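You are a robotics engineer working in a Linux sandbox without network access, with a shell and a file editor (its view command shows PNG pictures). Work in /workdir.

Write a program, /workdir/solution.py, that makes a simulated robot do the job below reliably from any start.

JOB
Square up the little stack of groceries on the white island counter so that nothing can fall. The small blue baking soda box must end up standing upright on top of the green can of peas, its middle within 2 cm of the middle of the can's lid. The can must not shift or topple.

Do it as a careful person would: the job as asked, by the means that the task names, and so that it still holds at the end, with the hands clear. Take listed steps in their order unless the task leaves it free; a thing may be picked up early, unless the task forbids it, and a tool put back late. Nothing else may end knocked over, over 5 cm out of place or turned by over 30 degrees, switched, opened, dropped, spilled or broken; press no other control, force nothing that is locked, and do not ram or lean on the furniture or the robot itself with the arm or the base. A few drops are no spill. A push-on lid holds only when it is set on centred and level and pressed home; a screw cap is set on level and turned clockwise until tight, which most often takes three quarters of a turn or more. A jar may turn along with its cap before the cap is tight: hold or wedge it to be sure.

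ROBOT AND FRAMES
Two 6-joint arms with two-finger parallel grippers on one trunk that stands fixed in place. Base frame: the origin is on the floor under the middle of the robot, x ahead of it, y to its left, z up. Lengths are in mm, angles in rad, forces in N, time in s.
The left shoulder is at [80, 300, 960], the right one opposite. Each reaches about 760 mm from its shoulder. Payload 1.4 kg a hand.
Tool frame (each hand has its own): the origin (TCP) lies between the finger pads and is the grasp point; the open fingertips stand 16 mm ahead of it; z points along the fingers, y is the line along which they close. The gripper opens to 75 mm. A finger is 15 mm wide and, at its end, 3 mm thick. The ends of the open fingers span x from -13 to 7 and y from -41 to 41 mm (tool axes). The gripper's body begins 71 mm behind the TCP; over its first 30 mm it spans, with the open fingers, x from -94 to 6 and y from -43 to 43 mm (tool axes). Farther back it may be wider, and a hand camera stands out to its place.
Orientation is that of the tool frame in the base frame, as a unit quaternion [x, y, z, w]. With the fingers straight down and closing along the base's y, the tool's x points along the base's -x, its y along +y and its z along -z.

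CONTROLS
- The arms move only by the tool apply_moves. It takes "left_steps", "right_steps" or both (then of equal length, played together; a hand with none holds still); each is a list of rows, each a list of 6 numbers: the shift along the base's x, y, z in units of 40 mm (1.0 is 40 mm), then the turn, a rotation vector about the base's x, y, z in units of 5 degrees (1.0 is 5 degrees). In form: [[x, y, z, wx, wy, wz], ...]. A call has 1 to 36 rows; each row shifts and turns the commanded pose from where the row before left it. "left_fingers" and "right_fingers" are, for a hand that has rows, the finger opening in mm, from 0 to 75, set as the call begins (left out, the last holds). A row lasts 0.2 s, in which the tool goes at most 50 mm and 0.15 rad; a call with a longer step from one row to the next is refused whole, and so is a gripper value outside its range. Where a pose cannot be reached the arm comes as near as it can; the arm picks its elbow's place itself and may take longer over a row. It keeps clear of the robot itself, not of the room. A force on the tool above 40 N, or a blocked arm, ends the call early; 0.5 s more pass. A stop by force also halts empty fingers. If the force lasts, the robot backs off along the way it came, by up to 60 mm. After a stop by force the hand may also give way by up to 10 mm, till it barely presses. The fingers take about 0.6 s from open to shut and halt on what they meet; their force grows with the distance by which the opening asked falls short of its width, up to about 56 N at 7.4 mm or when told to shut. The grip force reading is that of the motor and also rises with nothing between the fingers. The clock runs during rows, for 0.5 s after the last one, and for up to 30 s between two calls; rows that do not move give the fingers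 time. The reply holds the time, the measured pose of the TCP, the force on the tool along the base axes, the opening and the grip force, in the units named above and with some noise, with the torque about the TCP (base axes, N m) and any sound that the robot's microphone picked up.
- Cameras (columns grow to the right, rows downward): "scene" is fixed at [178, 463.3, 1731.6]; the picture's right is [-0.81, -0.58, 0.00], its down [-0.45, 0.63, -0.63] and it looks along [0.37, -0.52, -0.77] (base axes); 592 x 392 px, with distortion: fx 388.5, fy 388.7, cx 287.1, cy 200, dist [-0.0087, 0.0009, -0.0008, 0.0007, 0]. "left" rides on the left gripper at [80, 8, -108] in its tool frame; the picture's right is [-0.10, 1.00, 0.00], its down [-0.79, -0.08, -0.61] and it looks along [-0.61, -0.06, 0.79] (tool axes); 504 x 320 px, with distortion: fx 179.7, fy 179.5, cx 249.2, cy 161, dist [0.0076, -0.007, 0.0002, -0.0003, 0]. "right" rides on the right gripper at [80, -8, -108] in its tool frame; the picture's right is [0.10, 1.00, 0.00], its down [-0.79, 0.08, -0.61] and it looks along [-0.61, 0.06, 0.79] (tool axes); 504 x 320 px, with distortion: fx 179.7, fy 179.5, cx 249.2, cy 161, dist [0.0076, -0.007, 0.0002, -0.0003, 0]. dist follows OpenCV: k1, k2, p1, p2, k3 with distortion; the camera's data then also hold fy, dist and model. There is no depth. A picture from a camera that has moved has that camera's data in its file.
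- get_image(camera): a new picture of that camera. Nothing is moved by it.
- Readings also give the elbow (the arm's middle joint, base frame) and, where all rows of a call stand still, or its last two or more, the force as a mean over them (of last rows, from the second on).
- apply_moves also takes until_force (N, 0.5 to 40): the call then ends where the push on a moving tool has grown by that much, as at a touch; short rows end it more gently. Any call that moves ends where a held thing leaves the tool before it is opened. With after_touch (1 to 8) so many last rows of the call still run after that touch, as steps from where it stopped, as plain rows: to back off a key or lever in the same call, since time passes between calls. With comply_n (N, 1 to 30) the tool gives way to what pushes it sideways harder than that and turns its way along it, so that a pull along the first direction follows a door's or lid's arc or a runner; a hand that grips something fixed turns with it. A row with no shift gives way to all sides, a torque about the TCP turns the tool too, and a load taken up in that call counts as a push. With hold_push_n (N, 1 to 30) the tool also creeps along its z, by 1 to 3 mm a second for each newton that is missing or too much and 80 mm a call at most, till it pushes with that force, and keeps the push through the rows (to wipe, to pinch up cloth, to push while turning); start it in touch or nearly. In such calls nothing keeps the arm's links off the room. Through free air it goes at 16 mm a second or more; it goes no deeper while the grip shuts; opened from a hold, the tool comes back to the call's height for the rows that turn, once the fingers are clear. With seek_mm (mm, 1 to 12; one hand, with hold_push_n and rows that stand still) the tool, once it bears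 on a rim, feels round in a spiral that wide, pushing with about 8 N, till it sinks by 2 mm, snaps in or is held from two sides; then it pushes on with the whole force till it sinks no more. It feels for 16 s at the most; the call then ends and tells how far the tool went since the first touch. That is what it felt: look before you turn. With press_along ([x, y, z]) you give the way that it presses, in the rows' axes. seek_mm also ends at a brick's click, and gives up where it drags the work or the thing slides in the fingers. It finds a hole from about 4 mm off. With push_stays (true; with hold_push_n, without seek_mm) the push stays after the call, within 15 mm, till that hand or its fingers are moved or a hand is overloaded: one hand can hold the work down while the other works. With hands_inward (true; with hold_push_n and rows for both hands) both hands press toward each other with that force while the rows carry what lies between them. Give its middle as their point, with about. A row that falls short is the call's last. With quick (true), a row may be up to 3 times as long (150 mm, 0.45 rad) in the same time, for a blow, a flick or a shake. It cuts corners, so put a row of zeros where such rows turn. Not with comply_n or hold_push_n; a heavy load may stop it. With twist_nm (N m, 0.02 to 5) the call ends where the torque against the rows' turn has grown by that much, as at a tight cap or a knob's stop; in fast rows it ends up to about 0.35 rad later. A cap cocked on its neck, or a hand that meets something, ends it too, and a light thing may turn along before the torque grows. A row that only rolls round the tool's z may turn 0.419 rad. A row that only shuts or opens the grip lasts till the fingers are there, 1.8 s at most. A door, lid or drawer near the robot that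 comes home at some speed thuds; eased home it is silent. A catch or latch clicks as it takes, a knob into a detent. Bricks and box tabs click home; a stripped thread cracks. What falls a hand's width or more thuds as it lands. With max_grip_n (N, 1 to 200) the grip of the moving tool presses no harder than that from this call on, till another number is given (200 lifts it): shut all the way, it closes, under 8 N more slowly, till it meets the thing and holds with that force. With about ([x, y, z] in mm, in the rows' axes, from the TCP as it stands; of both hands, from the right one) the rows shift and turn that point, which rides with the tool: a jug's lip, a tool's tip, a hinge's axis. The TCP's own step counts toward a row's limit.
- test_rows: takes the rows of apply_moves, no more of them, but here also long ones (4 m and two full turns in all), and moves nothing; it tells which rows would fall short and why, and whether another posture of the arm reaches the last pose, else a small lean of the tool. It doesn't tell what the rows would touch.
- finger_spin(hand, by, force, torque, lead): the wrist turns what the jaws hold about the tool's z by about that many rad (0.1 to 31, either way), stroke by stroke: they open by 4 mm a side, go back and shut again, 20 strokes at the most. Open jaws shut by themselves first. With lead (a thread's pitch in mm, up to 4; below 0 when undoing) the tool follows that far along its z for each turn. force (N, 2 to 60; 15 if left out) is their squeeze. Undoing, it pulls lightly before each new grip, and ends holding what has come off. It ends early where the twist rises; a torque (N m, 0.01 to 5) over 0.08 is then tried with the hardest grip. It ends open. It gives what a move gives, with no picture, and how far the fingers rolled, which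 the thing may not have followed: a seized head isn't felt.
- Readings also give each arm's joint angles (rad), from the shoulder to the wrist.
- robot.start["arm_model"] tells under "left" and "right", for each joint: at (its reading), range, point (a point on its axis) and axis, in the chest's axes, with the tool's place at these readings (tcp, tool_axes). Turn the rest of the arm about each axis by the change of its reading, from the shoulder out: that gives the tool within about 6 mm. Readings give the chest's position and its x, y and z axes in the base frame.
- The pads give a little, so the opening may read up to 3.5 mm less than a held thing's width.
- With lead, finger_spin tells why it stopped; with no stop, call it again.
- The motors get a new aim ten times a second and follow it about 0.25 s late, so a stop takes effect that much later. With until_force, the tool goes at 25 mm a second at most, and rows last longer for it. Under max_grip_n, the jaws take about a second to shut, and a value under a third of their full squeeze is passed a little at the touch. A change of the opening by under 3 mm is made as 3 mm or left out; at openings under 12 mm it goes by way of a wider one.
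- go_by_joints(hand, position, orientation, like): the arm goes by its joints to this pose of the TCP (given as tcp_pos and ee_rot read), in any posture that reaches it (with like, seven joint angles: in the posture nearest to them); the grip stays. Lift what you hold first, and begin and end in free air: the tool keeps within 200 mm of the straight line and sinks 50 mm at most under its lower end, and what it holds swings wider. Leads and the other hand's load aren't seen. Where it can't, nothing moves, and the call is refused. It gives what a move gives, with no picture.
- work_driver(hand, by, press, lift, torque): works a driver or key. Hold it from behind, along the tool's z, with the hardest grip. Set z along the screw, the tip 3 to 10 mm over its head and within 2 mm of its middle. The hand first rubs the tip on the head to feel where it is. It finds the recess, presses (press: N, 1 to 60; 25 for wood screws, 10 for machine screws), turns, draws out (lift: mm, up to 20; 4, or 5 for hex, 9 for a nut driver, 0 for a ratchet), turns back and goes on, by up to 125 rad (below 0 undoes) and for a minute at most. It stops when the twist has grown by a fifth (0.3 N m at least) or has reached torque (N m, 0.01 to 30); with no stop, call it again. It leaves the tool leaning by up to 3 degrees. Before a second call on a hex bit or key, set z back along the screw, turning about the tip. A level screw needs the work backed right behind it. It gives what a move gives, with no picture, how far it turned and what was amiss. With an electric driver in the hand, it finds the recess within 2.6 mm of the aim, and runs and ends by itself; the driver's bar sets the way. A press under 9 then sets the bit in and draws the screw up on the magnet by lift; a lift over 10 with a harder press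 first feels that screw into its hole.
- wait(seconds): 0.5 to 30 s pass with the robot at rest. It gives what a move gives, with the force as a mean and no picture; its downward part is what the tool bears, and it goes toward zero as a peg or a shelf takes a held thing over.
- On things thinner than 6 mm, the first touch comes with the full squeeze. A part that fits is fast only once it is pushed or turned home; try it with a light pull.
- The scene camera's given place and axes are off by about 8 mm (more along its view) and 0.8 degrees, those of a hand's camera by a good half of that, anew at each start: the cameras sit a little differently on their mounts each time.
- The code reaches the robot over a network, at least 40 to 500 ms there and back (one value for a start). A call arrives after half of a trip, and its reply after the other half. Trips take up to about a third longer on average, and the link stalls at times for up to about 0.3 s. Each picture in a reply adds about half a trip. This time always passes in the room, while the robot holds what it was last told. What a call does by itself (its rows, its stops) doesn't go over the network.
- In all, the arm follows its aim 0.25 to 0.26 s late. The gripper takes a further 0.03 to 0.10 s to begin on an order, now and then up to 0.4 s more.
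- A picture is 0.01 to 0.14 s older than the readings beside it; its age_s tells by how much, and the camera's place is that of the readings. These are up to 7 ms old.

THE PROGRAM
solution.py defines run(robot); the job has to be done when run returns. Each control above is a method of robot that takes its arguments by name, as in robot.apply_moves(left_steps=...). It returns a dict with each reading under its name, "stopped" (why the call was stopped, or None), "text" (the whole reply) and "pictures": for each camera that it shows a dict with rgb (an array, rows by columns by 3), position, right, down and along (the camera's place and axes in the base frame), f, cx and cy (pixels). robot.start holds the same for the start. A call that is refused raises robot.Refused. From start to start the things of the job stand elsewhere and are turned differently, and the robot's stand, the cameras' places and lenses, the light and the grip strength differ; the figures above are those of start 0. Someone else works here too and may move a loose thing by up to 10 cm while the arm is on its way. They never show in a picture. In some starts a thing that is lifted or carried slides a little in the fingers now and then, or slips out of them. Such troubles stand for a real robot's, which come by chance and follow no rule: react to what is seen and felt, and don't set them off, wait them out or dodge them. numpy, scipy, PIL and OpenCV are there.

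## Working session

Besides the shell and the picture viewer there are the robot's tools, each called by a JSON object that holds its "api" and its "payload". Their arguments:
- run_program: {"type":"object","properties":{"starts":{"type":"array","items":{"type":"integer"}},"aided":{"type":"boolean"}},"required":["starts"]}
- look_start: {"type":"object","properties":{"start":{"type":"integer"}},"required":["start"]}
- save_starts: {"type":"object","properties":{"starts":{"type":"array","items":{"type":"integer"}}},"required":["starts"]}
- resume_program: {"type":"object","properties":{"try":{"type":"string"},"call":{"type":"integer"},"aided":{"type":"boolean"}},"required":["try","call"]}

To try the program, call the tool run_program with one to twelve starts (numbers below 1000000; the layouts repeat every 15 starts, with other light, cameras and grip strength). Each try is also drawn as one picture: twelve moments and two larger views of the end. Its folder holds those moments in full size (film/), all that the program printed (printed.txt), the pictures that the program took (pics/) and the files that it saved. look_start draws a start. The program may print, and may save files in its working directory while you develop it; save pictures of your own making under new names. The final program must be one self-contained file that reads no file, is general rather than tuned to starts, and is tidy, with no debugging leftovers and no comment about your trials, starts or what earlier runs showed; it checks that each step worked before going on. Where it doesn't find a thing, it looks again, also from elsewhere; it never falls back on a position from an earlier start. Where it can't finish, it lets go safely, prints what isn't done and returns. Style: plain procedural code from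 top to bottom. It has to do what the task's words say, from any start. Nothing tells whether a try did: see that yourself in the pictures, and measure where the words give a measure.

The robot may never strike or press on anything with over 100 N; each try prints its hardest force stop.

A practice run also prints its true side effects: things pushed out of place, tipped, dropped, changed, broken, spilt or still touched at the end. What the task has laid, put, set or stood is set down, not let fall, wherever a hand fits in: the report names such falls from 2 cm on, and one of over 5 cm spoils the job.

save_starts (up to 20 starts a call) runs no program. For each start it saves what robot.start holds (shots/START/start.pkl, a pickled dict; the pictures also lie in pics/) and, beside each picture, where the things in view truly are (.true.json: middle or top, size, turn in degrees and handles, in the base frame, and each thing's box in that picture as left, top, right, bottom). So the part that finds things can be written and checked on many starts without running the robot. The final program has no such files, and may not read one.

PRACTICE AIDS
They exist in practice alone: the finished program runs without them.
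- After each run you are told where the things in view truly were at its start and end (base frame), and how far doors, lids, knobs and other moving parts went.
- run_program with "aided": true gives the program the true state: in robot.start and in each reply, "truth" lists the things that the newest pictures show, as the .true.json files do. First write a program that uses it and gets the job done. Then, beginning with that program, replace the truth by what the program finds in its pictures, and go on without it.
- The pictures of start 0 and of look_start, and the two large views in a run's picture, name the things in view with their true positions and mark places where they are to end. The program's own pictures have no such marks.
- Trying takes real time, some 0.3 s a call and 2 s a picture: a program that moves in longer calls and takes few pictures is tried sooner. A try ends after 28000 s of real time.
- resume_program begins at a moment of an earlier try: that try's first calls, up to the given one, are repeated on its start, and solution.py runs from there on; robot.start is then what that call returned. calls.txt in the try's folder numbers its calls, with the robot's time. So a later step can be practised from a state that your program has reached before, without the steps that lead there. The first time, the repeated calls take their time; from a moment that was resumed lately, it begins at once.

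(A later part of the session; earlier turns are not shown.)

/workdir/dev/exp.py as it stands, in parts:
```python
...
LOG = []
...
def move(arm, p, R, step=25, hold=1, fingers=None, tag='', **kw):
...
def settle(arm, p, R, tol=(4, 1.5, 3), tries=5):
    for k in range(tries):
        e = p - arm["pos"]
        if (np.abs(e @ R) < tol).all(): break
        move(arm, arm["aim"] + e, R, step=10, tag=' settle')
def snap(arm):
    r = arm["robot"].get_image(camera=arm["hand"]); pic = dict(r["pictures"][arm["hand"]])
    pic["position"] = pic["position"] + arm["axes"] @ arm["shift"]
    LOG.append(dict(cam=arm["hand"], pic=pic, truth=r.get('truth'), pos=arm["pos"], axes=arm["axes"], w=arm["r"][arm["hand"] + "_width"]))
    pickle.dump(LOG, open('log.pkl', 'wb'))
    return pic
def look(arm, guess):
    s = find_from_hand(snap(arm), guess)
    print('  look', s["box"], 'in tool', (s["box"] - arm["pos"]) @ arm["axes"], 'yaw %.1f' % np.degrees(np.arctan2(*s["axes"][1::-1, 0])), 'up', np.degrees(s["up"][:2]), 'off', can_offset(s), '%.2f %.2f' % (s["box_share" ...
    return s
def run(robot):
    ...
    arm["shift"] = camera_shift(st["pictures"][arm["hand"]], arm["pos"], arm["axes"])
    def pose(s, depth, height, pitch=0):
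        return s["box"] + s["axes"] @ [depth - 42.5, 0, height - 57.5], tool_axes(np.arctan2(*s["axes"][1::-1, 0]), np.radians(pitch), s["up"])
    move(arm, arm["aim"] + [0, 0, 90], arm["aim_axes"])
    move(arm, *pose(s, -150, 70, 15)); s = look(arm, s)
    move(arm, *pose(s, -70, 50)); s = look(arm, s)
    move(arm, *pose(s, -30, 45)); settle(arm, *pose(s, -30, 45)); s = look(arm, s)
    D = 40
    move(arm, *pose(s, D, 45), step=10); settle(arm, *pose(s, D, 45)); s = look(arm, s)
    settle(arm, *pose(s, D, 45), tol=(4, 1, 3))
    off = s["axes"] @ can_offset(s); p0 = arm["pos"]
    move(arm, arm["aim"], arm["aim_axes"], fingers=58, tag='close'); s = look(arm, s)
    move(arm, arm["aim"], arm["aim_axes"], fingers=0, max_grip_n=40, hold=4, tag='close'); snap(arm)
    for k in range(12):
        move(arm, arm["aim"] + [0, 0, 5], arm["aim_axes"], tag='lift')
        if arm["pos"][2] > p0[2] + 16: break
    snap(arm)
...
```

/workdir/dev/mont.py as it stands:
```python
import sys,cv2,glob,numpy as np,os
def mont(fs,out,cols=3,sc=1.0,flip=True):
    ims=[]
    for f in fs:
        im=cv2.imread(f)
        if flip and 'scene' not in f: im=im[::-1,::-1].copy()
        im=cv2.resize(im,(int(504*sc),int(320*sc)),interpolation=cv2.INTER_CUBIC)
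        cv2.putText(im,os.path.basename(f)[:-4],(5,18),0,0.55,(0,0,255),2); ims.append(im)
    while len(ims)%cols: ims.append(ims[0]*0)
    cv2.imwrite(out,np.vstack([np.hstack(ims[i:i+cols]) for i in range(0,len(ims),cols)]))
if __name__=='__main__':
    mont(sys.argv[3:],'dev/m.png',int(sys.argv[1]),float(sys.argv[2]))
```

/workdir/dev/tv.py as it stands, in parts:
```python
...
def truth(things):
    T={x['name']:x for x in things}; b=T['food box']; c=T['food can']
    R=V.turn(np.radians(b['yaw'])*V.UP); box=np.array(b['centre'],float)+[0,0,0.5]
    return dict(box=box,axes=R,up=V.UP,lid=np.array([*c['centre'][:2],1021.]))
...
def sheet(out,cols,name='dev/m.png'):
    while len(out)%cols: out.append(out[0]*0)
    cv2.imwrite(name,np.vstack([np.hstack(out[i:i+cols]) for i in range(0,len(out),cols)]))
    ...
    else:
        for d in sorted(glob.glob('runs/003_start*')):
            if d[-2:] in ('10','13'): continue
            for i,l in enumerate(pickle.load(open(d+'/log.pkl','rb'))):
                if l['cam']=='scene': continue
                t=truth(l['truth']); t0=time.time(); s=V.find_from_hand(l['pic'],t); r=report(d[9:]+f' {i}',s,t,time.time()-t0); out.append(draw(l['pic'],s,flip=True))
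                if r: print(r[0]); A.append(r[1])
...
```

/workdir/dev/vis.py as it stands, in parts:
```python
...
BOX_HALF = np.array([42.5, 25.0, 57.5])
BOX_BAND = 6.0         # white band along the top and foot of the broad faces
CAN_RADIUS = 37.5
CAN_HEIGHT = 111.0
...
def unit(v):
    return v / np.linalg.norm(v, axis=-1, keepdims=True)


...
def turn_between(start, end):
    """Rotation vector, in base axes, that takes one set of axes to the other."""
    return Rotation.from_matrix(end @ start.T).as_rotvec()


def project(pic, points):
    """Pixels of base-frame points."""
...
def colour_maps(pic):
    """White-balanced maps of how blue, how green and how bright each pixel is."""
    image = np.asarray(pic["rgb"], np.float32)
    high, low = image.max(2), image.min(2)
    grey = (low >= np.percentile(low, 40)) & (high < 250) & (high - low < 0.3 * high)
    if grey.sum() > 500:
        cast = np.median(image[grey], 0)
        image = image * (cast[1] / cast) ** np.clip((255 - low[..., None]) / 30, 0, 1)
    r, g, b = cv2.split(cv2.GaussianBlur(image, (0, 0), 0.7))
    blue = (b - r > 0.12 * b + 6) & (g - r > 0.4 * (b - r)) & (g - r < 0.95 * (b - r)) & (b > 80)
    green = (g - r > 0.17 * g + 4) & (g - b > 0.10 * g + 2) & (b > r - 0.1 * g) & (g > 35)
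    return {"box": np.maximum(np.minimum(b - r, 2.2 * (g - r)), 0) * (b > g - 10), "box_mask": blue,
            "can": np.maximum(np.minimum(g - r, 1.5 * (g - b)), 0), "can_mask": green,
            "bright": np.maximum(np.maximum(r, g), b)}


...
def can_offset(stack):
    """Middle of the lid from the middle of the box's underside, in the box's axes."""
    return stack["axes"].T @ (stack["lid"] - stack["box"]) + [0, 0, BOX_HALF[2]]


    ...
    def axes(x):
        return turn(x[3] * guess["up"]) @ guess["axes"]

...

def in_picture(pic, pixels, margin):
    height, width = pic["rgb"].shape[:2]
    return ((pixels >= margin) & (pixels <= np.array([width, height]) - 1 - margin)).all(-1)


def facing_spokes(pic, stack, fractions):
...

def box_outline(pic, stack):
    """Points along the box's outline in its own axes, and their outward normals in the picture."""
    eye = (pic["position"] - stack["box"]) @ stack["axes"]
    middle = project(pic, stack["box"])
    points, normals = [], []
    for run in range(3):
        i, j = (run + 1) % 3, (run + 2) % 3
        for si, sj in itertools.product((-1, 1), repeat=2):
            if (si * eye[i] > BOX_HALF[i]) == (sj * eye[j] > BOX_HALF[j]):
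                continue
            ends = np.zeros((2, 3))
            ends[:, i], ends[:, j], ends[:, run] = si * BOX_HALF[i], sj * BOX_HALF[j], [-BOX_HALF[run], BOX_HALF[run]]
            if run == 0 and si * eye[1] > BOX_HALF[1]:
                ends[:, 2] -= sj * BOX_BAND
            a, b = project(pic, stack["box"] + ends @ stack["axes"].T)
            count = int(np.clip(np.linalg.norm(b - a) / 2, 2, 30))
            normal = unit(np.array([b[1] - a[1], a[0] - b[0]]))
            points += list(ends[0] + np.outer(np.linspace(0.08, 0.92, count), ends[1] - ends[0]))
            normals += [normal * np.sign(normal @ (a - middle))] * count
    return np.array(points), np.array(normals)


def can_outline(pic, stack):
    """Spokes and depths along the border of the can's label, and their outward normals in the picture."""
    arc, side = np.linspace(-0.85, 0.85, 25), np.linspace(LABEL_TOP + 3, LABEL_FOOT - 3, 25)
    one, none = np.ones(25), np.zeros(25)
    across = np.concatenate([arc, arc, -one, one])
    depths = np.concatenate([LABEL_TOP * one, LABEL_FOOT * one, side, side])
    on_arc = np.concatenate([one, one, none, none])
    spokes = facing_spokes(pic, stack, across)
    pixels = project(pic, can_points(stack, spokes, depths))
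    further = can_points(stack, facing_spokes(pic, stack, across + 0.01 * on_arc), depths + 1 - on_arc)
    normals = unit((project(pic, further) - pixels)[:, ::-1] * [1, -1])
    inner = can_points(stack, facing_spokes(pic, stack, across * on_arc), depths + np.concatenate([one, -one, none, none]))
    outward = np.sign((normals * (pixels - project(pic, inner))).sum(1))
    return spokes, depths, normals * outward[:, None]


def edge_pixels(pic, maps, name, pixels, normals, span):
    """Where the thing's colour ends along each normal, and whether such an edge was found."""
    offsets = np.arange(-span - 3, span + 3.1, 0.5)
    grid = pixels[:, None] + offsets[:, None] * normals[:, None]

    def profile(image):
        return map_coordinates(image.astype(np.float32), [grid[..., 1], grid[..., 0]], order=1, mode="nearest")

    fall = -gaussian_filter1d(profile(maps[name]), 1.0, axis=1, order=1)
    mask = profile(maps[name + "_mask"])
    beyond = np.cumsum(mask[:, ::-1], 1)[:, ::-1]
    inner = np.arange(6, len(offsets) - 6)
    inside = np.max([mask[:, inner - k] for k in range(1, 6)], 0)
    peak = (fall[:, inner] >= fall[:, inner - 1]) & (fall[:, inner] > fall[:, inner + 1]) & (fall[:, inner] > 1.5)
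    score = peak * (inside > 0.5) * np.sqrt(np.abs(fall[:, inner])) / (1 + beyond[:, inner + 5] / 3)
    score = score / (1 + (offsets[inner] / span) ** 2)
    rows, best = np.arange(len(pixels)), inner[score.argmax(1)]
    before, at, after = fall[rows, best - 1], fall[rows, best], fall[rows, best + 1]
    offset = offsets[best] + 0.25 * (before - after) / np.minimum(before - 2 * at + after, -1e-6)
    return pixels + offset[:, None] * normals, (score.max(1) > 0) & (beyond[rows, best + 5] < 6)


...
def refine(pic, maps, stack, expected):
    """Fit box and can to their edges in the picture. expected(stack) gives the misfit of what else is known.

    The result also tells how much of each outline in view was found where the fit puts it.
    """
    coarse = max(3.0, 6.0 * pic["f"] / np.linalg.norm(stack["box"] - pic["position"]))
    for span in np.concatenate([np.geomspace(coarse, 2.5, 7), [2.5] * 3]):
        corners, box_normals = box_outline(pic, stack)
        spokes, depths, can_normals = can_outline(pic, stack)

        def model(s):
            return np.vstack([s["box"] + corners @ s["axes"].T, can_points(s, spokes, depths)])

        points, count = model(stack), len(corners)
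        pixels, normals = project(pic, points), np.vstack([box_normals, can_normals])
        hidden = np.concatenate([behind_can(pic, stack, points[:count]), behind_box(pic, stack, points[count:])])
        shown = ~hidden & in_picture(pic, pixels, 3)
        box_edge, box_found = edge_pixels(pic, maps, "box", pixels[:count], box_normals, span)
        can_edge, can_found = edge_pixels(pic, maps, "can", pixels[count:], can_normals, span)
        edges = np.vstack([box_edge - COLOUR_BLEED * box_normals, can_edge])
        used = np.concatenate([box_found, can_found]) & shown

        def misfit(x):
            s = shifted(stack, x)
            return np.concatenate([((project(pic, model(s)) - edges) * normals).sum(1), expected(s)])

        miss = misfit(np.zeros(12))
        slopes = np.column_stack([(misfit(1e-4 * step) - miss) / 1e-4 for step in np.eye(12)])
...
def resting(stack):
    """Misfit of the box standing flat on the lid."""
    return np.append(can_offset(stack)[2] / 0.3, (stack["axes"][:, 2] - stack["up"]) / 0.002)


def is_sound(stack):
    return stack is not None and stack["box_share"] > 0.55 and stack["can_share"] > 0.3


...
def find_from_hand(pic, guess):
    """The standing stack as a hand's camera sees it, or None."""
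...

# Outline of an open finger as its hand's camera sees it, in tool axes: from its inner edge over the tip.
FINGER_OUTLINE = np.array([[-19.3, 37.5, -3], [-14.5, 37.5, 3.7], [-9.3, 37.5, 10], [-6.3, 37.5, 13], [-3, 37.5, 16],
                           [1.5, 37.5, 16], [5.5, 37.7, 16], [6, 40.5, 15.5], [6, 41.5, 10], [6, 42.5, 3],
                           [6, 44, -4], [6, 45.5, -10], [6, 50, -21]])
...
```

View /workdir/dev/m.png

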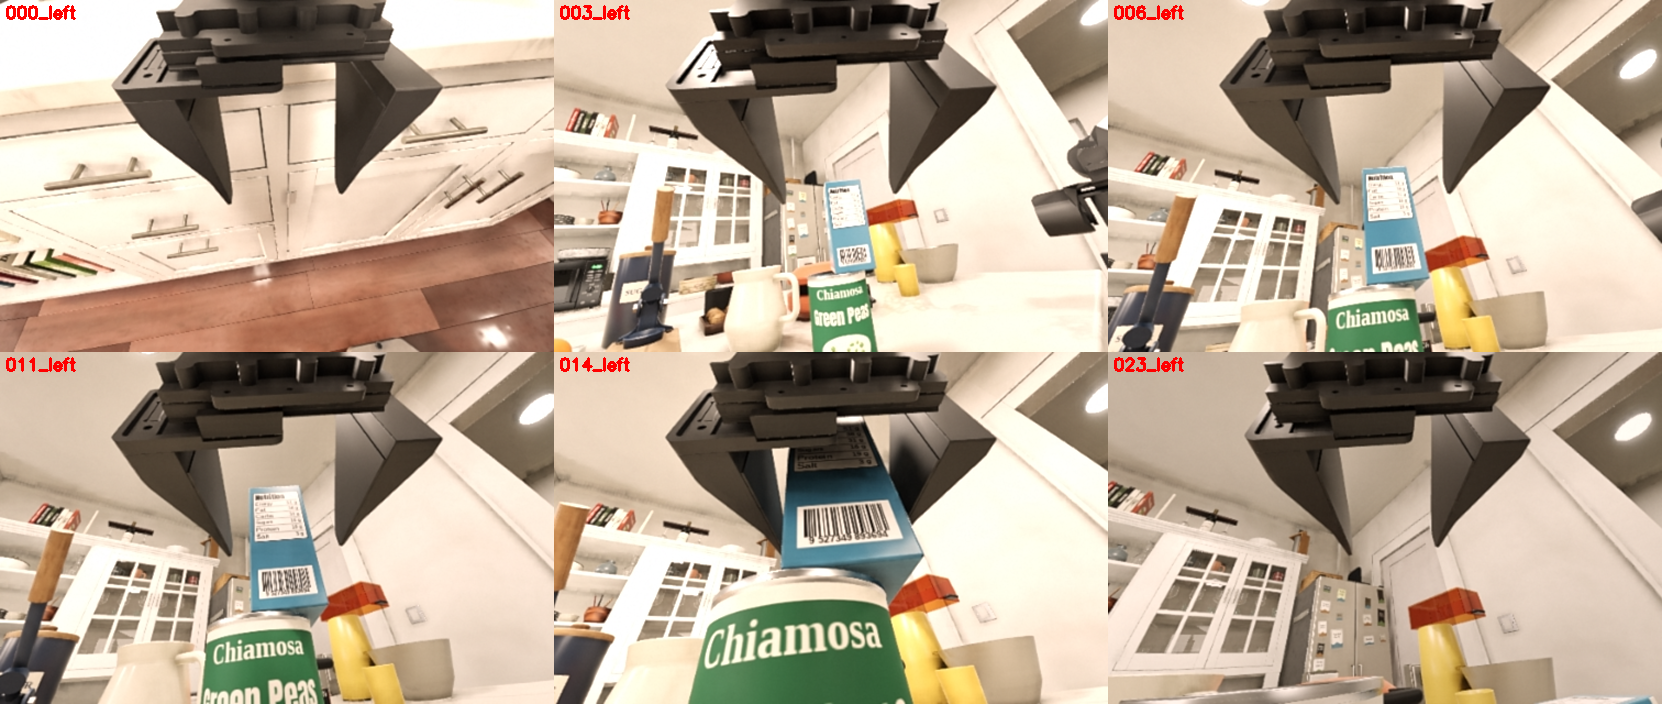

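```bash
cd /workdir; python - <<'E'
s=open('dev/vis.py').read()
s=s.replace('''def in_picture(pic, pixels, margin):
    height, width = pic["rgb"].shape[:2]
''','''def in_picture(pic, pixels, margin):
    """Which pixels lie in the part of the picture that the gripper's body leaves free."""
    height, width = pic["rgb"].shape[:2]
    height = pic.get("free_rows", height)
''')
a=s.index('def box_outline'); b=s.index('def can_outline')
s=s[:a]+'''def box_outline(pic, stack):
    """Points on the box's outline and on the crease under its end face, in its own axes.

    With them come their outward normals in the picture and which of them lie on the crease.
    """
    eye = (pic["position"] - stack["box"]) @ stack["axes"]
    points, normals, creases = [], [], []
    for run in range(3):
        i, j = (run + 1) % 3, (run + 2) % 3
        for si, sj in itertools.product((-1, 1), repeat=2):
            faces = (si * eye[i] > BOX_HALF[i], sj * eye[j] > BOX_HALF[j])
            crease = run == 1 and si < 0 and all(faces)
            if faces[0] == faces[1] and not crease:
                continue
            ends = np.zeros((2, 3))
            ends[:, i], ends[:, j], ends[:, run] = si * BOX_HALF[i], sj * BOX_HALF[j], [-BOX_HALF[run], BOX_HALF[run]]
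            if run == 0 and faces[0]:
                ends[:, 2] -= sj * BOX_BAND
            inner = ends.mean(0) * ([1, 0, 0] if crease else 0)
            a, b, middle = project(pic, stack["box"] + np.vstack([ends, inner]) @ stack["axes"].T)
            count = int(np.clip(np.linalg.norm(b - a) / 2, 2, 30))
            normal = unit(np.array([b[1] - a[1], a[0] - b[0]]))
            points += list(ends[0] + np.outer(np.linspace(0.08, 0.92, count), ends[1] - ends[0]))
            normals += [normal * np.sign(normal @ (a - middle))] * count
            creases += [crease] * count
    return np.array(points), np.array(normals), np.array(creases)


'''+s[b:]
s=s.replace('def edge_pixels(pic, maps, name, pixels, normals, span):','def edge_pixels(maps, name, pixels, normals, creases, span):')
s=s.replace('"""Where the thing\'s colour ends along each normal,','"""Where the thing\'s colour ends (at a crease: darkens) along each normal,')
s=s.replace("beyond = np.cumsum(mask[:, ::-1], 1)[:, ::-1]","beyond = np.cumsum(mask[:, ::-1], 1)[:, ::-1] * ~creases[:, None]")
s=s.replace('''    fall = -gaussian_filter1d(profile(maps[name]), 1.0, axis=1, order=1)
''','''    strength = profile(maps[name])
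    strength = np.where(creases[:, None], 3 * np.minimum(strength, 40) + profile(maps["bright"]), strength)
    fall = -gaussian_filter1d(strength, 1.0, axis=1, order=1)
''')
s=s.replace("corners, box_normals = box_outline","corners, box_normals, creases = box_outline")
s=s.replace('edge_pixels(pic, maps, "box", pixels[:count], box_normals, span)','edge_pixels(maps, "box", pixels[:count], box_normals, creases, span)')
s=s.replace('edge_pixels(pic, maps, "can", pixels[count:], can_normals, span)','edge_pixels(maps, "can", pixels[count:], can_normals, np.zeros(len(depths), bool), span)')
s=s.replace("COLOUR_BLEED * box_normals,","COLOUR_BLEED * box_normals * ~creases[:, None],")
s=s.replace('''

# Outline of an open finger''','''

def follow(pic, guess, held):
    """The stack near where it is expected, for views too close to show all of the box."""
    maps = colour_maps(pic)

    def expected(s):
        near = [(s["box"] - guess["box"]) / 8, (s["lid"] - guess["lid"]) / 8,
                turn_between(guess["axes"], s["axes"]) / 0.05, (s["up"] - guess["up"]) / 0.02]
        return np.concatenate(near if held else near + [resting(s)])

    return refine(pic, maps, dict(guess), expected)


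# Outline of an open finger''')
open('dev/vis.py','w').write(s)
s=open('dev/tv.py').read()
s=s.replace("t=truth(l['truth']); t0","l['pic']['free_rows']=222; t=truth(l['truth']); t0")
open('dev/tv.py','w').write(s)
s=open('dev/exp.py').read()
s=s.replace('''    LOG.append(''','''    pic["free_rows"] = 222
    LOG.append(''')
s=s.replace('''def look(arm, guess):
    s = find_from_hand(snap(arm), guess)''','''def look(arm, guess, close=False, held=False):
    s = follow(snap(arm), guess, held) if close else find_from_hand(snap(arm), guess)''')
s=s.replace('''s["can_share"]))
    return s''','''s["can_share"]), 'tilt', np.degrees(s["axes"].T @ s["up"])[:2])
    assert is_sound(s) or held
    return s
def carried(arm, s, before):
    R = arm["axes"] @ before[1].T
    return dict(s, box=arm["pos"] + R @ (s["box"] - before[0]), axes=R @ s["axes"])''')
a=s.index("    move(arm, *pose(s, D, 45), step=10)")
s=s[:a]+'''    move(arm, *pose(s, D, 45), step=10); settle(arm, *pose(s, D, 45)); s = look(arm, s, True)
    settle(arm, *pose(s, D, 45), tol=(4, 1, 3))
    off = s["axes"] @ can_offset(s); p0 = arm["pos"]
    move(arm, arm["aim"], arm["aim_axes"], fingers=58, tag='close'); s = look(arm, s, True)
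    move(arm, arm["aim"], arm["aim_axes"], fingers=0, max_grip_n=40, hold=4, tag='close'); s = look(arm, s, True, True)
    b = arm["pos"], arm["axes"]
    for k in range(12):
        move(arm, arm["aim"] + [0, 0, 5], arm["aim_axes"], tag='lift')
        if arm["pos"][2] > p0[2] + 16: break
    s = look(arm, carried(arm, s, b), True, True); b = arm["pos"], arm["axes"]
    for k in range(4): move(arm, arm["aim"] + off / 4, arm["aim_axes"], tag='shift')
    s = look(arm, carried(arm, s, b), True, True); b = arm["pos"], arm["axes"]
    for k in range(12):
        move(arm, arm["aim"] - [0, 0, 4], arm["aim_axes"], tag='lower')
    s = look(arm, carried(arm, s, b), True, True)
    move(arm, arm["aim"], arm["aim_axes"], fingers=56, tag='open', hold=2)
    move(arm, arm["aim"], arm["aim_axes"], fingers=75, tag='open'); s = look(arm, s, True)
    move(arm, arm["aim"] - 100 * arm["aim_axes"][:, 2] + [0, 0, 15], arm["aim_axes"], step=10, tag='back'); s = look(arm, s)
'''
open('dev/exp.py','w').write(s)
E
python dev/tv.py h | grep -E " 3 |mean|sd"; cat dev/vis.py dev/exp.py > solution.py
```

```text
start1 3 dpos [ -1.5 -12.3  12. ] dyaw -0.3 tilt [-3.1  2.6] doff [-26.6  -1.4] share 0.80 0.59 0.2s
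start11 3 dpos [11.4 -4.3 -6.8] dyaw -1.4 tilt [-0.6 -1.1] doff [0.3 0.3] share 0.63 0.80 0.3s
start2 3 dpos [-9.  -5.6 17. ] dyaw -0.9 tilt [-1.6  2.6] doff [ 3.2 -0.3] share 0.86 0.28 0.2s
start3 3 dpos [-3.5  3.  24.2] dyaw -1.2 tilt [1.  0.1] doff [21.  -0.2] share 0.80 0.66 0.2s
start4 3 dpos [  5.5 -10.7   7.8] dyaw -1.0 tilt [ 4.2 -3.2] doff [0.9 0.9] share 0.82 0.39 0.3s
start5 3 dpos [ 4.6  1.9 16.5] dyaw 0.8 tilt [ 2.1 -0.4] doff [22.4 -1.3] share 0.77 0.67 0.2s
start6 3 dpos [0.3 5.6 2.9] dyaw 0.5 tilt [4.4 0.6] doff [25.7  0.6] share 0.76 0.64 0.3s
start7 3 dpos [-6.1  4.2 39. ] dyaw 0.6 tilt [-0.2 -1.3] doff [17.1 -1.5] share 0.81 0.70 0.2s
start8 3 dpos [ 5.4 -2.2 -2.7] dyaw -0.5 tilt [ 4.3 -2.8] doff [2.2 0.5] share 0.84 0.38 0.3s
start9 3 dpos [-16.8  -1.9  24.2] dyaw -0.7 tilt [-0.1  4.1] doff [-16.4  -0.1] share 0.87 0.46 0.3s
mean [-0.24 -2.2  11.54 -0.2   2.47  0.07  0.85  0.67] 
sd [ 6.83  7.46 13.28  0.96 12.24  1.23  0.08  0.18]
```

{"api": "run_program", "payload": {"starts": [0], "aided": true}}

```text
start 0: the program crashed; ended at 13 s after 11 calls; force stops 0; side effects: none; picture: runs/005_start0/film.png
truly, at the start (base frame, mm): food box middle [700.0, -5.0, 1078.0], turned -32.0 degrees; food can middle [707.0, 16.0, 965.0], turned -122.0 degrees; odds drawer middle [708.0, -446.0, 765.0], slid to 0.0 (shut 0.0, open 316.0); cookie mold drawer middle [708.0, 531.0, 765.0], slid to 0.0 (shut 0.0, open 316.0); napkin drawer middle [707.0, 40.0, 765.0], slid to 0.0 (shut 0.0, open 316.0)
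truly, at the end (base frame, mm): food box middle [700.0, -5.0, 1078.0], turned -32.0 degrees; food can middle [707.0, 16.0, 965.0], turned -122.0 degrees; batter jug middle [883.0, 50.0, 973.0], turned -150.0 degrees; napkin drawer middle [707.0, 40.0, 765.0], slid to 0.0 (shut 0.0, open 316.0); waffle iron lid middle [987.0, -150.0, 1002.0], turned to -0.0 degrees (shut 0.0, open 102.0); waffle iron middle [987.0, -150.0, 947.0], turned -90.0 degrees; odds drawer middle [708.0, -446.0, 765.0], slid to 0.0 (shut 0.0, open 316.0); nutcracker lever middle [994.0, 220.0, 1114.0], turned to -0.0 degrees (shut 0.0, open 55.0); nutcracker middle [982.0, 220.0, 960.0], turned -90.0 degrees; kernel cup middle [870.0, -350.0, 948.0], turned -90.0 degrees; walnut middle [1102.0, 41.0, 930.0], turned -60.0 degrees; walnut middle [1102.0, 88.0, 930.0], turned -90.0 degrees
truly, parts that move: odds drawer slides from 0 (shut) to 316 (open) mm: 0 at the start, 0 to 0 on the way, 0 at the end; cookie mold drawer slides from 0 (shut) to 316 (open) mm: 0 at the start, 0 to 0 on the way, 0 at the end; napkin drawer slides from 0 (shut) to 316 (open) mm: 0 at the start, 0 to 0 on the way, 0 at the end; nutcracker lever turns from 0 (shut) to 55 (open) degrees: -0 at the start, -0 to -0 on the way, -0 at the end; waffle iron switch turns from 0 (shut) to 44 (open) degrees: -0 at the start, -0 to -0 on the way, -0 at the end; waffle iron lid turns from 0 (shut) to 102 (open) degrees: -0 at the start, -0 to -0 on the way, -0 at the end
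 1.8 pos [397.  298.7 971.6] lag [-0.5 -1.1 -3.7] F [-2.2, 0.5, -1.8] w 75.0 0.1   [ 700   -5 1078] -32 0 [707  16 965] -122 0
 4.9 pos [ 559.3  108.6 1092.5] lag [0.  2.3 4.5] F [0.6, 0.8, 0.9] w 75.0 0.0   [ 700   -5 1078] -32 0 [707  16 965] -122 0
  look [ 699.3  -13.3 1087.8] in tool [-43.1 -17.8 179.7] yaw -35.3 up [-0.6  2.3] off [-10.7  21.   -0.1] 0.88 0.88 tilt [0. 0.]
 6.6 pos [ 605.    54.4 1077.9] lag [-2.5  3.   1.1] F [-5.1, 2.1, 0.3] w 75.0 0.0   [ 700   -5 1078] -32 0 [707  16 965] -122 0
  look [ 696.7   -9.9 1087.1] in tool [ -7.    0.2 112.2] yaw -33.6 up [0.7 1.7] off [-4.9 21.1 -0.1] 0.83 0.95 tilt [-0. -0.]
 8.1 pos [ 634.1   32.3 1079.5] lag [-2.1  2.4  5.3] F [-6.4, 3.6, -1.7] w 75.0 0.1   [ 700   -5 1078] -32 0 [707  16 965] -122 0
 settle 9.1 pos [ 635.9   28.9 1071. ] lag [-2.4  1.5  2.2] F [-5.1, 2.1, -0.7] w 75.0 0.0   [ 700   -5 1078] -32 0 [707  16 965] -122 0
  look [ 699.6   -9.7 1091.8] in tool [-20.6   2.6  74.5] yaw -34.2 up [2.8 0.6] off [-4.6 21.9 -0. ] 0.75 0.37 tilt [-0.  0.]
 11.6 pos [ 696.    -4.1 1086.6] lag [-0.9  4.3  7.2] F [-8.1, 3.7, -1.4] w 75.0 0.1   [ 700   -5 1078] -32 0 [707  16 965] -122 0
 settle 12.6 pos [ 696.2   -9.3 1077.3] lag [-1.7  3.4  5.1] F [-6.5, 3.1, -0.3] w 75.0 0.0   [ 700   -5 1078] -32 0 [707  16 965] -122 0
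  look [ 698.8   -7.4 1091.5] in tool [-14.3   2.5   0.6] yaw -33.9 up [2.2 0.6] off [-4.1 21.4  0. ] 0.46 0.27 tilt [0. 0.]
Traceback (most recent call last):
  File "solution.py", line 452, in run
    move(arm, *pose(s, D, 45), step=10); settle(arm, *pose(s, D, 45)); s = look(arm, s, True)
                                                                           ~~~~^^^^^^^^^^^^^^
  File "solution.py", line 433, in look
    assert is_sound(s) or held
           ^^^^^^^^^^^^^^^^^^^
AssertionError
```

```bash
cd /workdir; d=$(ls -d runs/* | tail -1); cat $d/printed.txt | head -36 | tail -29; python dev/mont.py 3 1.1 $(ls $d/pics/*left.png | tail -6)
```

```text
 1.8 pos [397.  298.7 971.6] lag [-0.5 -1.1 -3.7] F [-2.2, 0.5, -1.8] w 75.0 0.1   [ 700   -5 1078] -32 0 [707  16 965] -122 0
 4.9 pos [ 559.3  108.6 1092.5] lag [0.  2.3 4.5] F [0.6, 0.8, 0.9] w 75.0 0.0   [ 700   -5 1078] -32 0 [707  16 965] -122 0
  look [ 699.3  -13.3 1087.8] in tool [-43.1 -17.8 179.7] yaw -35.3 up [-0.6  2.3] off [-10.7  21.   -0.1] 0.88 0.88 tilt [0. 0.]
 6.6 pos [ 605.    54.4 1077.9] lag [-2.5  3.   1.1] F [-5.1, 2.1, 0.3] w 75.0 0.0   [ 700   -5 1078] -32 0 [707  16 965] -122 0
  look [ 696.7   -9.9 1087.1] in tool [ -7.    0.2 112.2] yaw -33.6 up [0.7 1.7] off [-4.9 21.1 -0.1] 0.83 0.95 tilt [-0. -0.]
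 8.1 pos [ 634.1   32.3 1079.5] lag [-2.1  2.4  5.3] F [-6.4, 3.6, -1.7] w 75.0 0.1   [ 700   -5 1078] -32 0 [707  16 965] -122 0
 settle 9.1 pos [ 635.9   28.9 1071. ] lag [-2.4  1.5  2.2] F [-5.1, 2.1, -0.7] w 75.0 0.0   [ 700   -5 1078] -32 0 [707  16 965] -122 0
  look [ 699.6   -9.7 1091.8] in tool [-20.6   2.6  74.5] yaw -34.2 up [2.8 0.6] off [-4.6 21.9 -0. ] 0.75 0.37 tilt [-0.  0.]
 11.6 pos [ 696.    -4.1 1086.6] lag [-0.9  4.3  7.2] F [-8.1, 3.7, -1.4] w 75.0 0.1   [ 700   -5 1078] -32 0 [707  16 965] -122 0
 settle 12.6 pos [ 696.2   -9.3 1077.3] lag [-1.7  3.4  5.1] F [-6.5, 3.1, -0.3] w 75.0 0.0   [ 700   -5 1078] -32 0 [707  16 965] -122 0
  look [ 698.8   -7.4 1091.5] in tool [-14.3   2.5   0.6] yaw -33.9 up [2.2 0.6] off [-4.1 21.4  0. ] 0.46 0.27 tilt [0. 0.]
Traceback (most recent call last):
  File "solution.py", line 452, in run
    move(arm, *pose(s, D, 45), step=10); settle(arm, *pose(s, D, 45)); s = look(arm, s, True)
                                                                           ~~~~^^^^^^^^^^^^^^
  File "solution.py", line 433, in look
    assert is_sound(s) or held
           ^^^^^^^^^^^^^^^^^^^
AssertionError
```

View /workdir/dev/m.png

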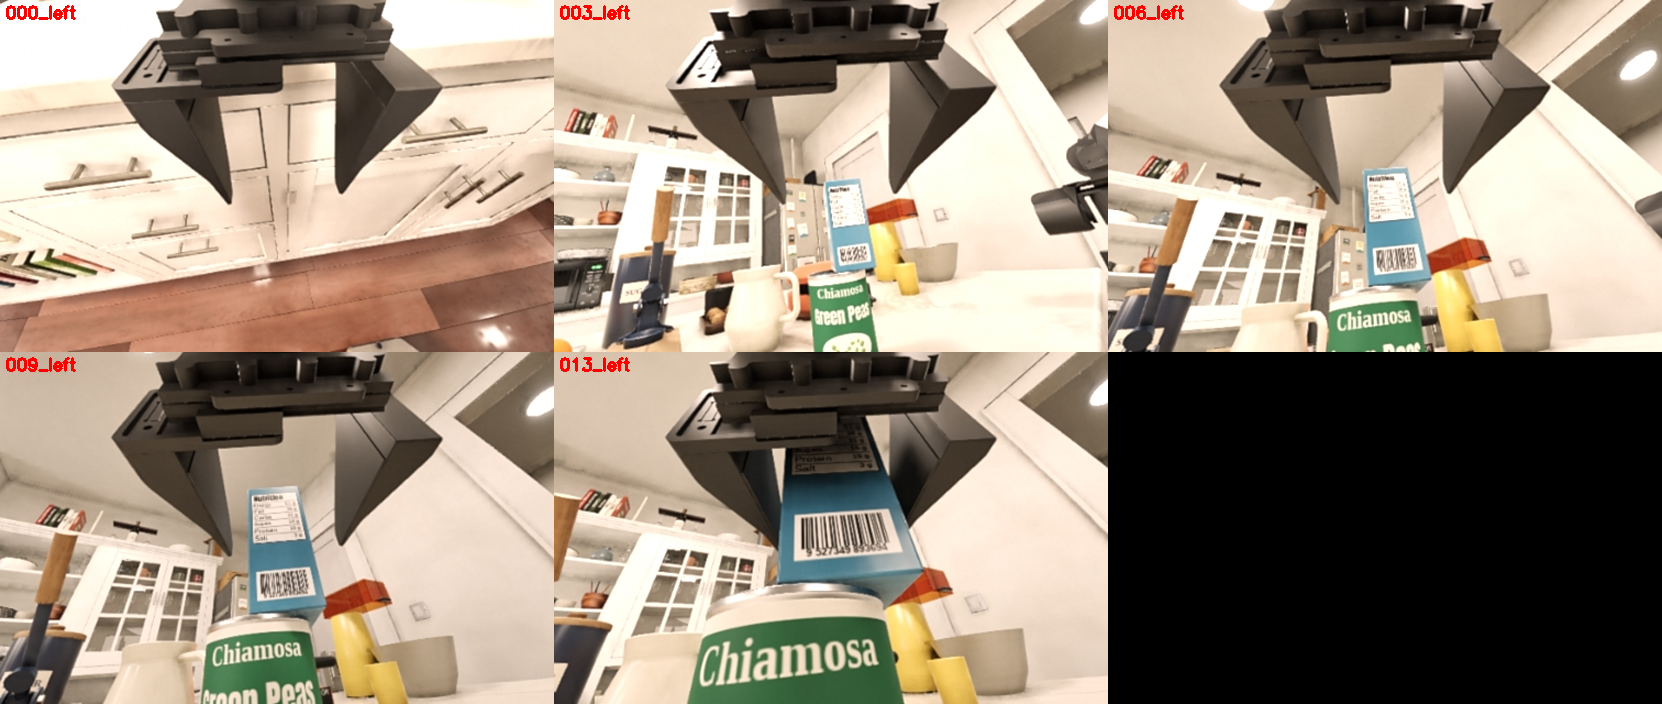

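```bash
cd /workdir; python - <<'E'
s=open('dev/vis.py').read()
a=s.index('def box_outline'); b=s.index('def can_outline')
s=s[:a]+'''def box_outline(pic, stack):
    """Points along the border of the box's blue, in its own axes, and their outward normals in the picture."""
    eye = (pic["position"] - stack["box"]) @ stack["axes"]
    lines = []
    for run in range(3):
        i, j = (run + 1) % 3, (run + 2) % 3
        for si, sj in itertools.product((-1, 1), repeat=2):
            faces = (si * eye[i] > BOX_HALF[i], sj * eye[j] > BOX_HALF[j])
            if faces[0] != faces[1]:
                ends = np.zeros((2, 3))
                ends[:, i], ends[:, j], ends[:, run] = si * BOX_HALF[i], sj * BOX_HALF[j], [-BOX_HALF[run], BOX_HALF[run]]
                if run == 0 and faces[0]:
                    ends[:, 2] -= sj * BOX_BAND
                lines.append((ends, np.zeros(3), 1))
    if abs(eye[0]) > BOX_HALF[0] + abs(eye[1]) and "free_rows" in pic:
        for low, high, half in BOX_PANELS:
            x = np.sign(eye[0]) * BOX_HALF[0]
            lines += [(np.array([[x, -half, z], [x, half, z]]), np.array([x, 0, (low + high) / 2]), -1) for z in (low, high)]
            lines += [(np.array([[x, y, low], [x, y, high]]), np.array([x, 0, low]), -1) for y in (-half, half)]
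    points, normals = [], []
    for ends, inner, way in lines:
        a, b, middle = project(pic, stack["box"] + np.vstack([ends, inner]) @ stack["axes"].T)
        count = int(np.clip(np.linalg.norm(b - a) / 3, 2, 30 if way > 0 else 12))
        normal = unit(np.array([b[1] - a[1], a[0] - b[0]]))
        points += list(ends[0] + np.outer(np.linspace(0.08, 0.92, count), ends[1] - ends[0]))
        normals += [normal * way * np.sign(normal @ (a - middle))] * count
    return np.array(points), np.array(normals)


'''+s[b:]
s=s.replace('def edge_pixels(maps, name, pixels, normals, creases, span):','def edge_pixels(maps, name, pixels, normals, span):')
s=s.replace('ends (at a crease: darkens) along','ends along')
s=s.replace(" * ~creases[:, None]","")
s=s.replace('''    strength = profile(maps[name])
    strength = np.where(creases[:, None], 3 * np.minimum(strength, 40) + profile(maps["bright"]), strength)
    fall = -gaussian_filter1d(strength, 1.0, axis=1, order=1)
''','''    fall = -gaussian_filter1d(profile(maps[name]), 1.0, axis=1, order=1)
''')
s=s.replace("corners, box_normals, creases = box_outline","corners, box_normals = box_outline")
s=s.replace('box_normals, creases, span)','box_normals, span)').replace('can_normals, np.zeros(len(depths), bool), span)','can_normals, span)')
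s=s.replace("CAN_RADIUS = 37.5","BOX_PANELS = []\nCAN_RADIUS = 37.5")
s=s.replace(" & (b > 80)"," & (b > 30)")
s=s.replace(''',
            "bright": np.maximum(np.maximum(r, g), b)}''','}')
open('dev/vis.py','w').write(s)
E
cat > dev/rect.py <<'E'
import sys; sys.path.insert(0,'dev')
from tv import *
out=[];M=[]
for d in sorted(glob.glob('runs/003_start*')):
    if d[-2:] in ('10','13'): continue
    for i,l in enumerate(pickle.load(open(d+'/log.pkl','rb'))):
        if i not in (3,): continue
        t=truth(l['truth']); pic=l['pic']; maps=V.colour_maps(pic); off=V.can_offset(t)
        s=V.find_from_hand(pic,t)
        ex=lambda s,t=t,off=off: np.concatenate([V.resting(s),(s['up']-t['up'])/0.05,(s['axes'][:,0]-t['axes'][:,0])/0.03,(V.can_offset(s)-off)[:2]/0.5])
        for k in range(2): s=V.refine(pic,maps,s,ex)
        sx=np.sign((pic['position']-s['box'])@s['axes'][:,0])
        Y,Z=np.meshgrid(np.arange(-30,30.1,.25),np.arange(62.5,-62.6,-.25))
        P=np.stack([np.full_like(Y,sx*42.5),Y*sx,Z],-1)@s['axes'].T+s['box']; u=V.project(pic,P).astype(np.float32)
        out.append(cv2.remap(pic['rgb'][...,::-1].copy(),u[...,0],u[...,1],cv2.INTER_CUBIC)); m=cv2.remap(maps['box'],u[...,0],u[...,1],cv2.INTER_CUBIC)
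        def ed(p,ax):
            g=V.gaussian_filter1d(p,2,order=1); a=np.abs(g); return np.array([ax[k] for k in range(1,len(a)-1) if a[k]>=a[k-1] and a[k]>a[k+1] and a[k]>0.35*a.max()])
        print(d[9:],sx,'z',ed(m[:,70:170].mean(1),Z[:,0]),'y',ed(m[380:440].mean(0),Y[0]),ed(m[120:220].mean(0),Y[0]))
sheet(out[:7],7)
E
python dev/rect.py
```

```text
start1 1.0 z [ 57.8  50.   -5.5 -29.5 -50.2 -58.5] y [-24.5 -19.   19.5  24.8] [-26.  -20.2  20.5  25.8]
start11 1.0 z [ 57.5  49.5  -5.  -29.5 -50.8 -59. ] y [-25.8  20. ] [-25.2 -20.8  21.5  26.2]
start2 1.0 z [ 58.2  50.   -6.5 -29.5 -50.8 -58.5] y [-25.2 -20.   19.5  24.2] [-25.5 -21.   20.5  25.5]
start3 -1.0 z [ 58.   50.5  48.8  -6.5 -30.8 -50.2 -58.2] y [-24.8 -18.8  19.5  24.8] [-25.5 -20.2  20.2  25.5]
start4 -1.0 z [ 58.8  57.5  50.   49.   -6.2 -30.  -50.8 -58.5] y [-25.2 -20.   19.2  25.2] [-25.8 -21.2  21.2  25.5]
start5 -1.0 z [ 58.5  50.2  48.   -4.8  -7.  -31.2 -50.  -58.5] y [-25.2 -18.2  19.   25. ] [-25.5 -20.   20.2  25.5]
start6 -1.0 z [ 58.   50.   -6.2 -29.  -50.2 -58. ] y [-24.8 -19.8  20.2  25.2] [-26.2 -20.2  20.   25.5]
start7 -1.0 z [ 58.8  50.2  48.   -4.2  -6.8 -31.2 -50.5 -58.5] y [-24.8 -18.   20.   25. ] [-25.5 -20.   20.   25.5]
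start8 -1.0 z [ 58.2  49.2  -5.8 -29.8 -50.5 -58. ] y [-25.2 -19.8  19.8  24.8] [-25.5 -21.5  21.2  25.5]
start9 1.0 z [ 58.5  49.8  -6.8 -30.2 -51.2 -58.8] y [-25.  -20.   19.2  25. ] [-25.8 -21.   21.   25.5]
```

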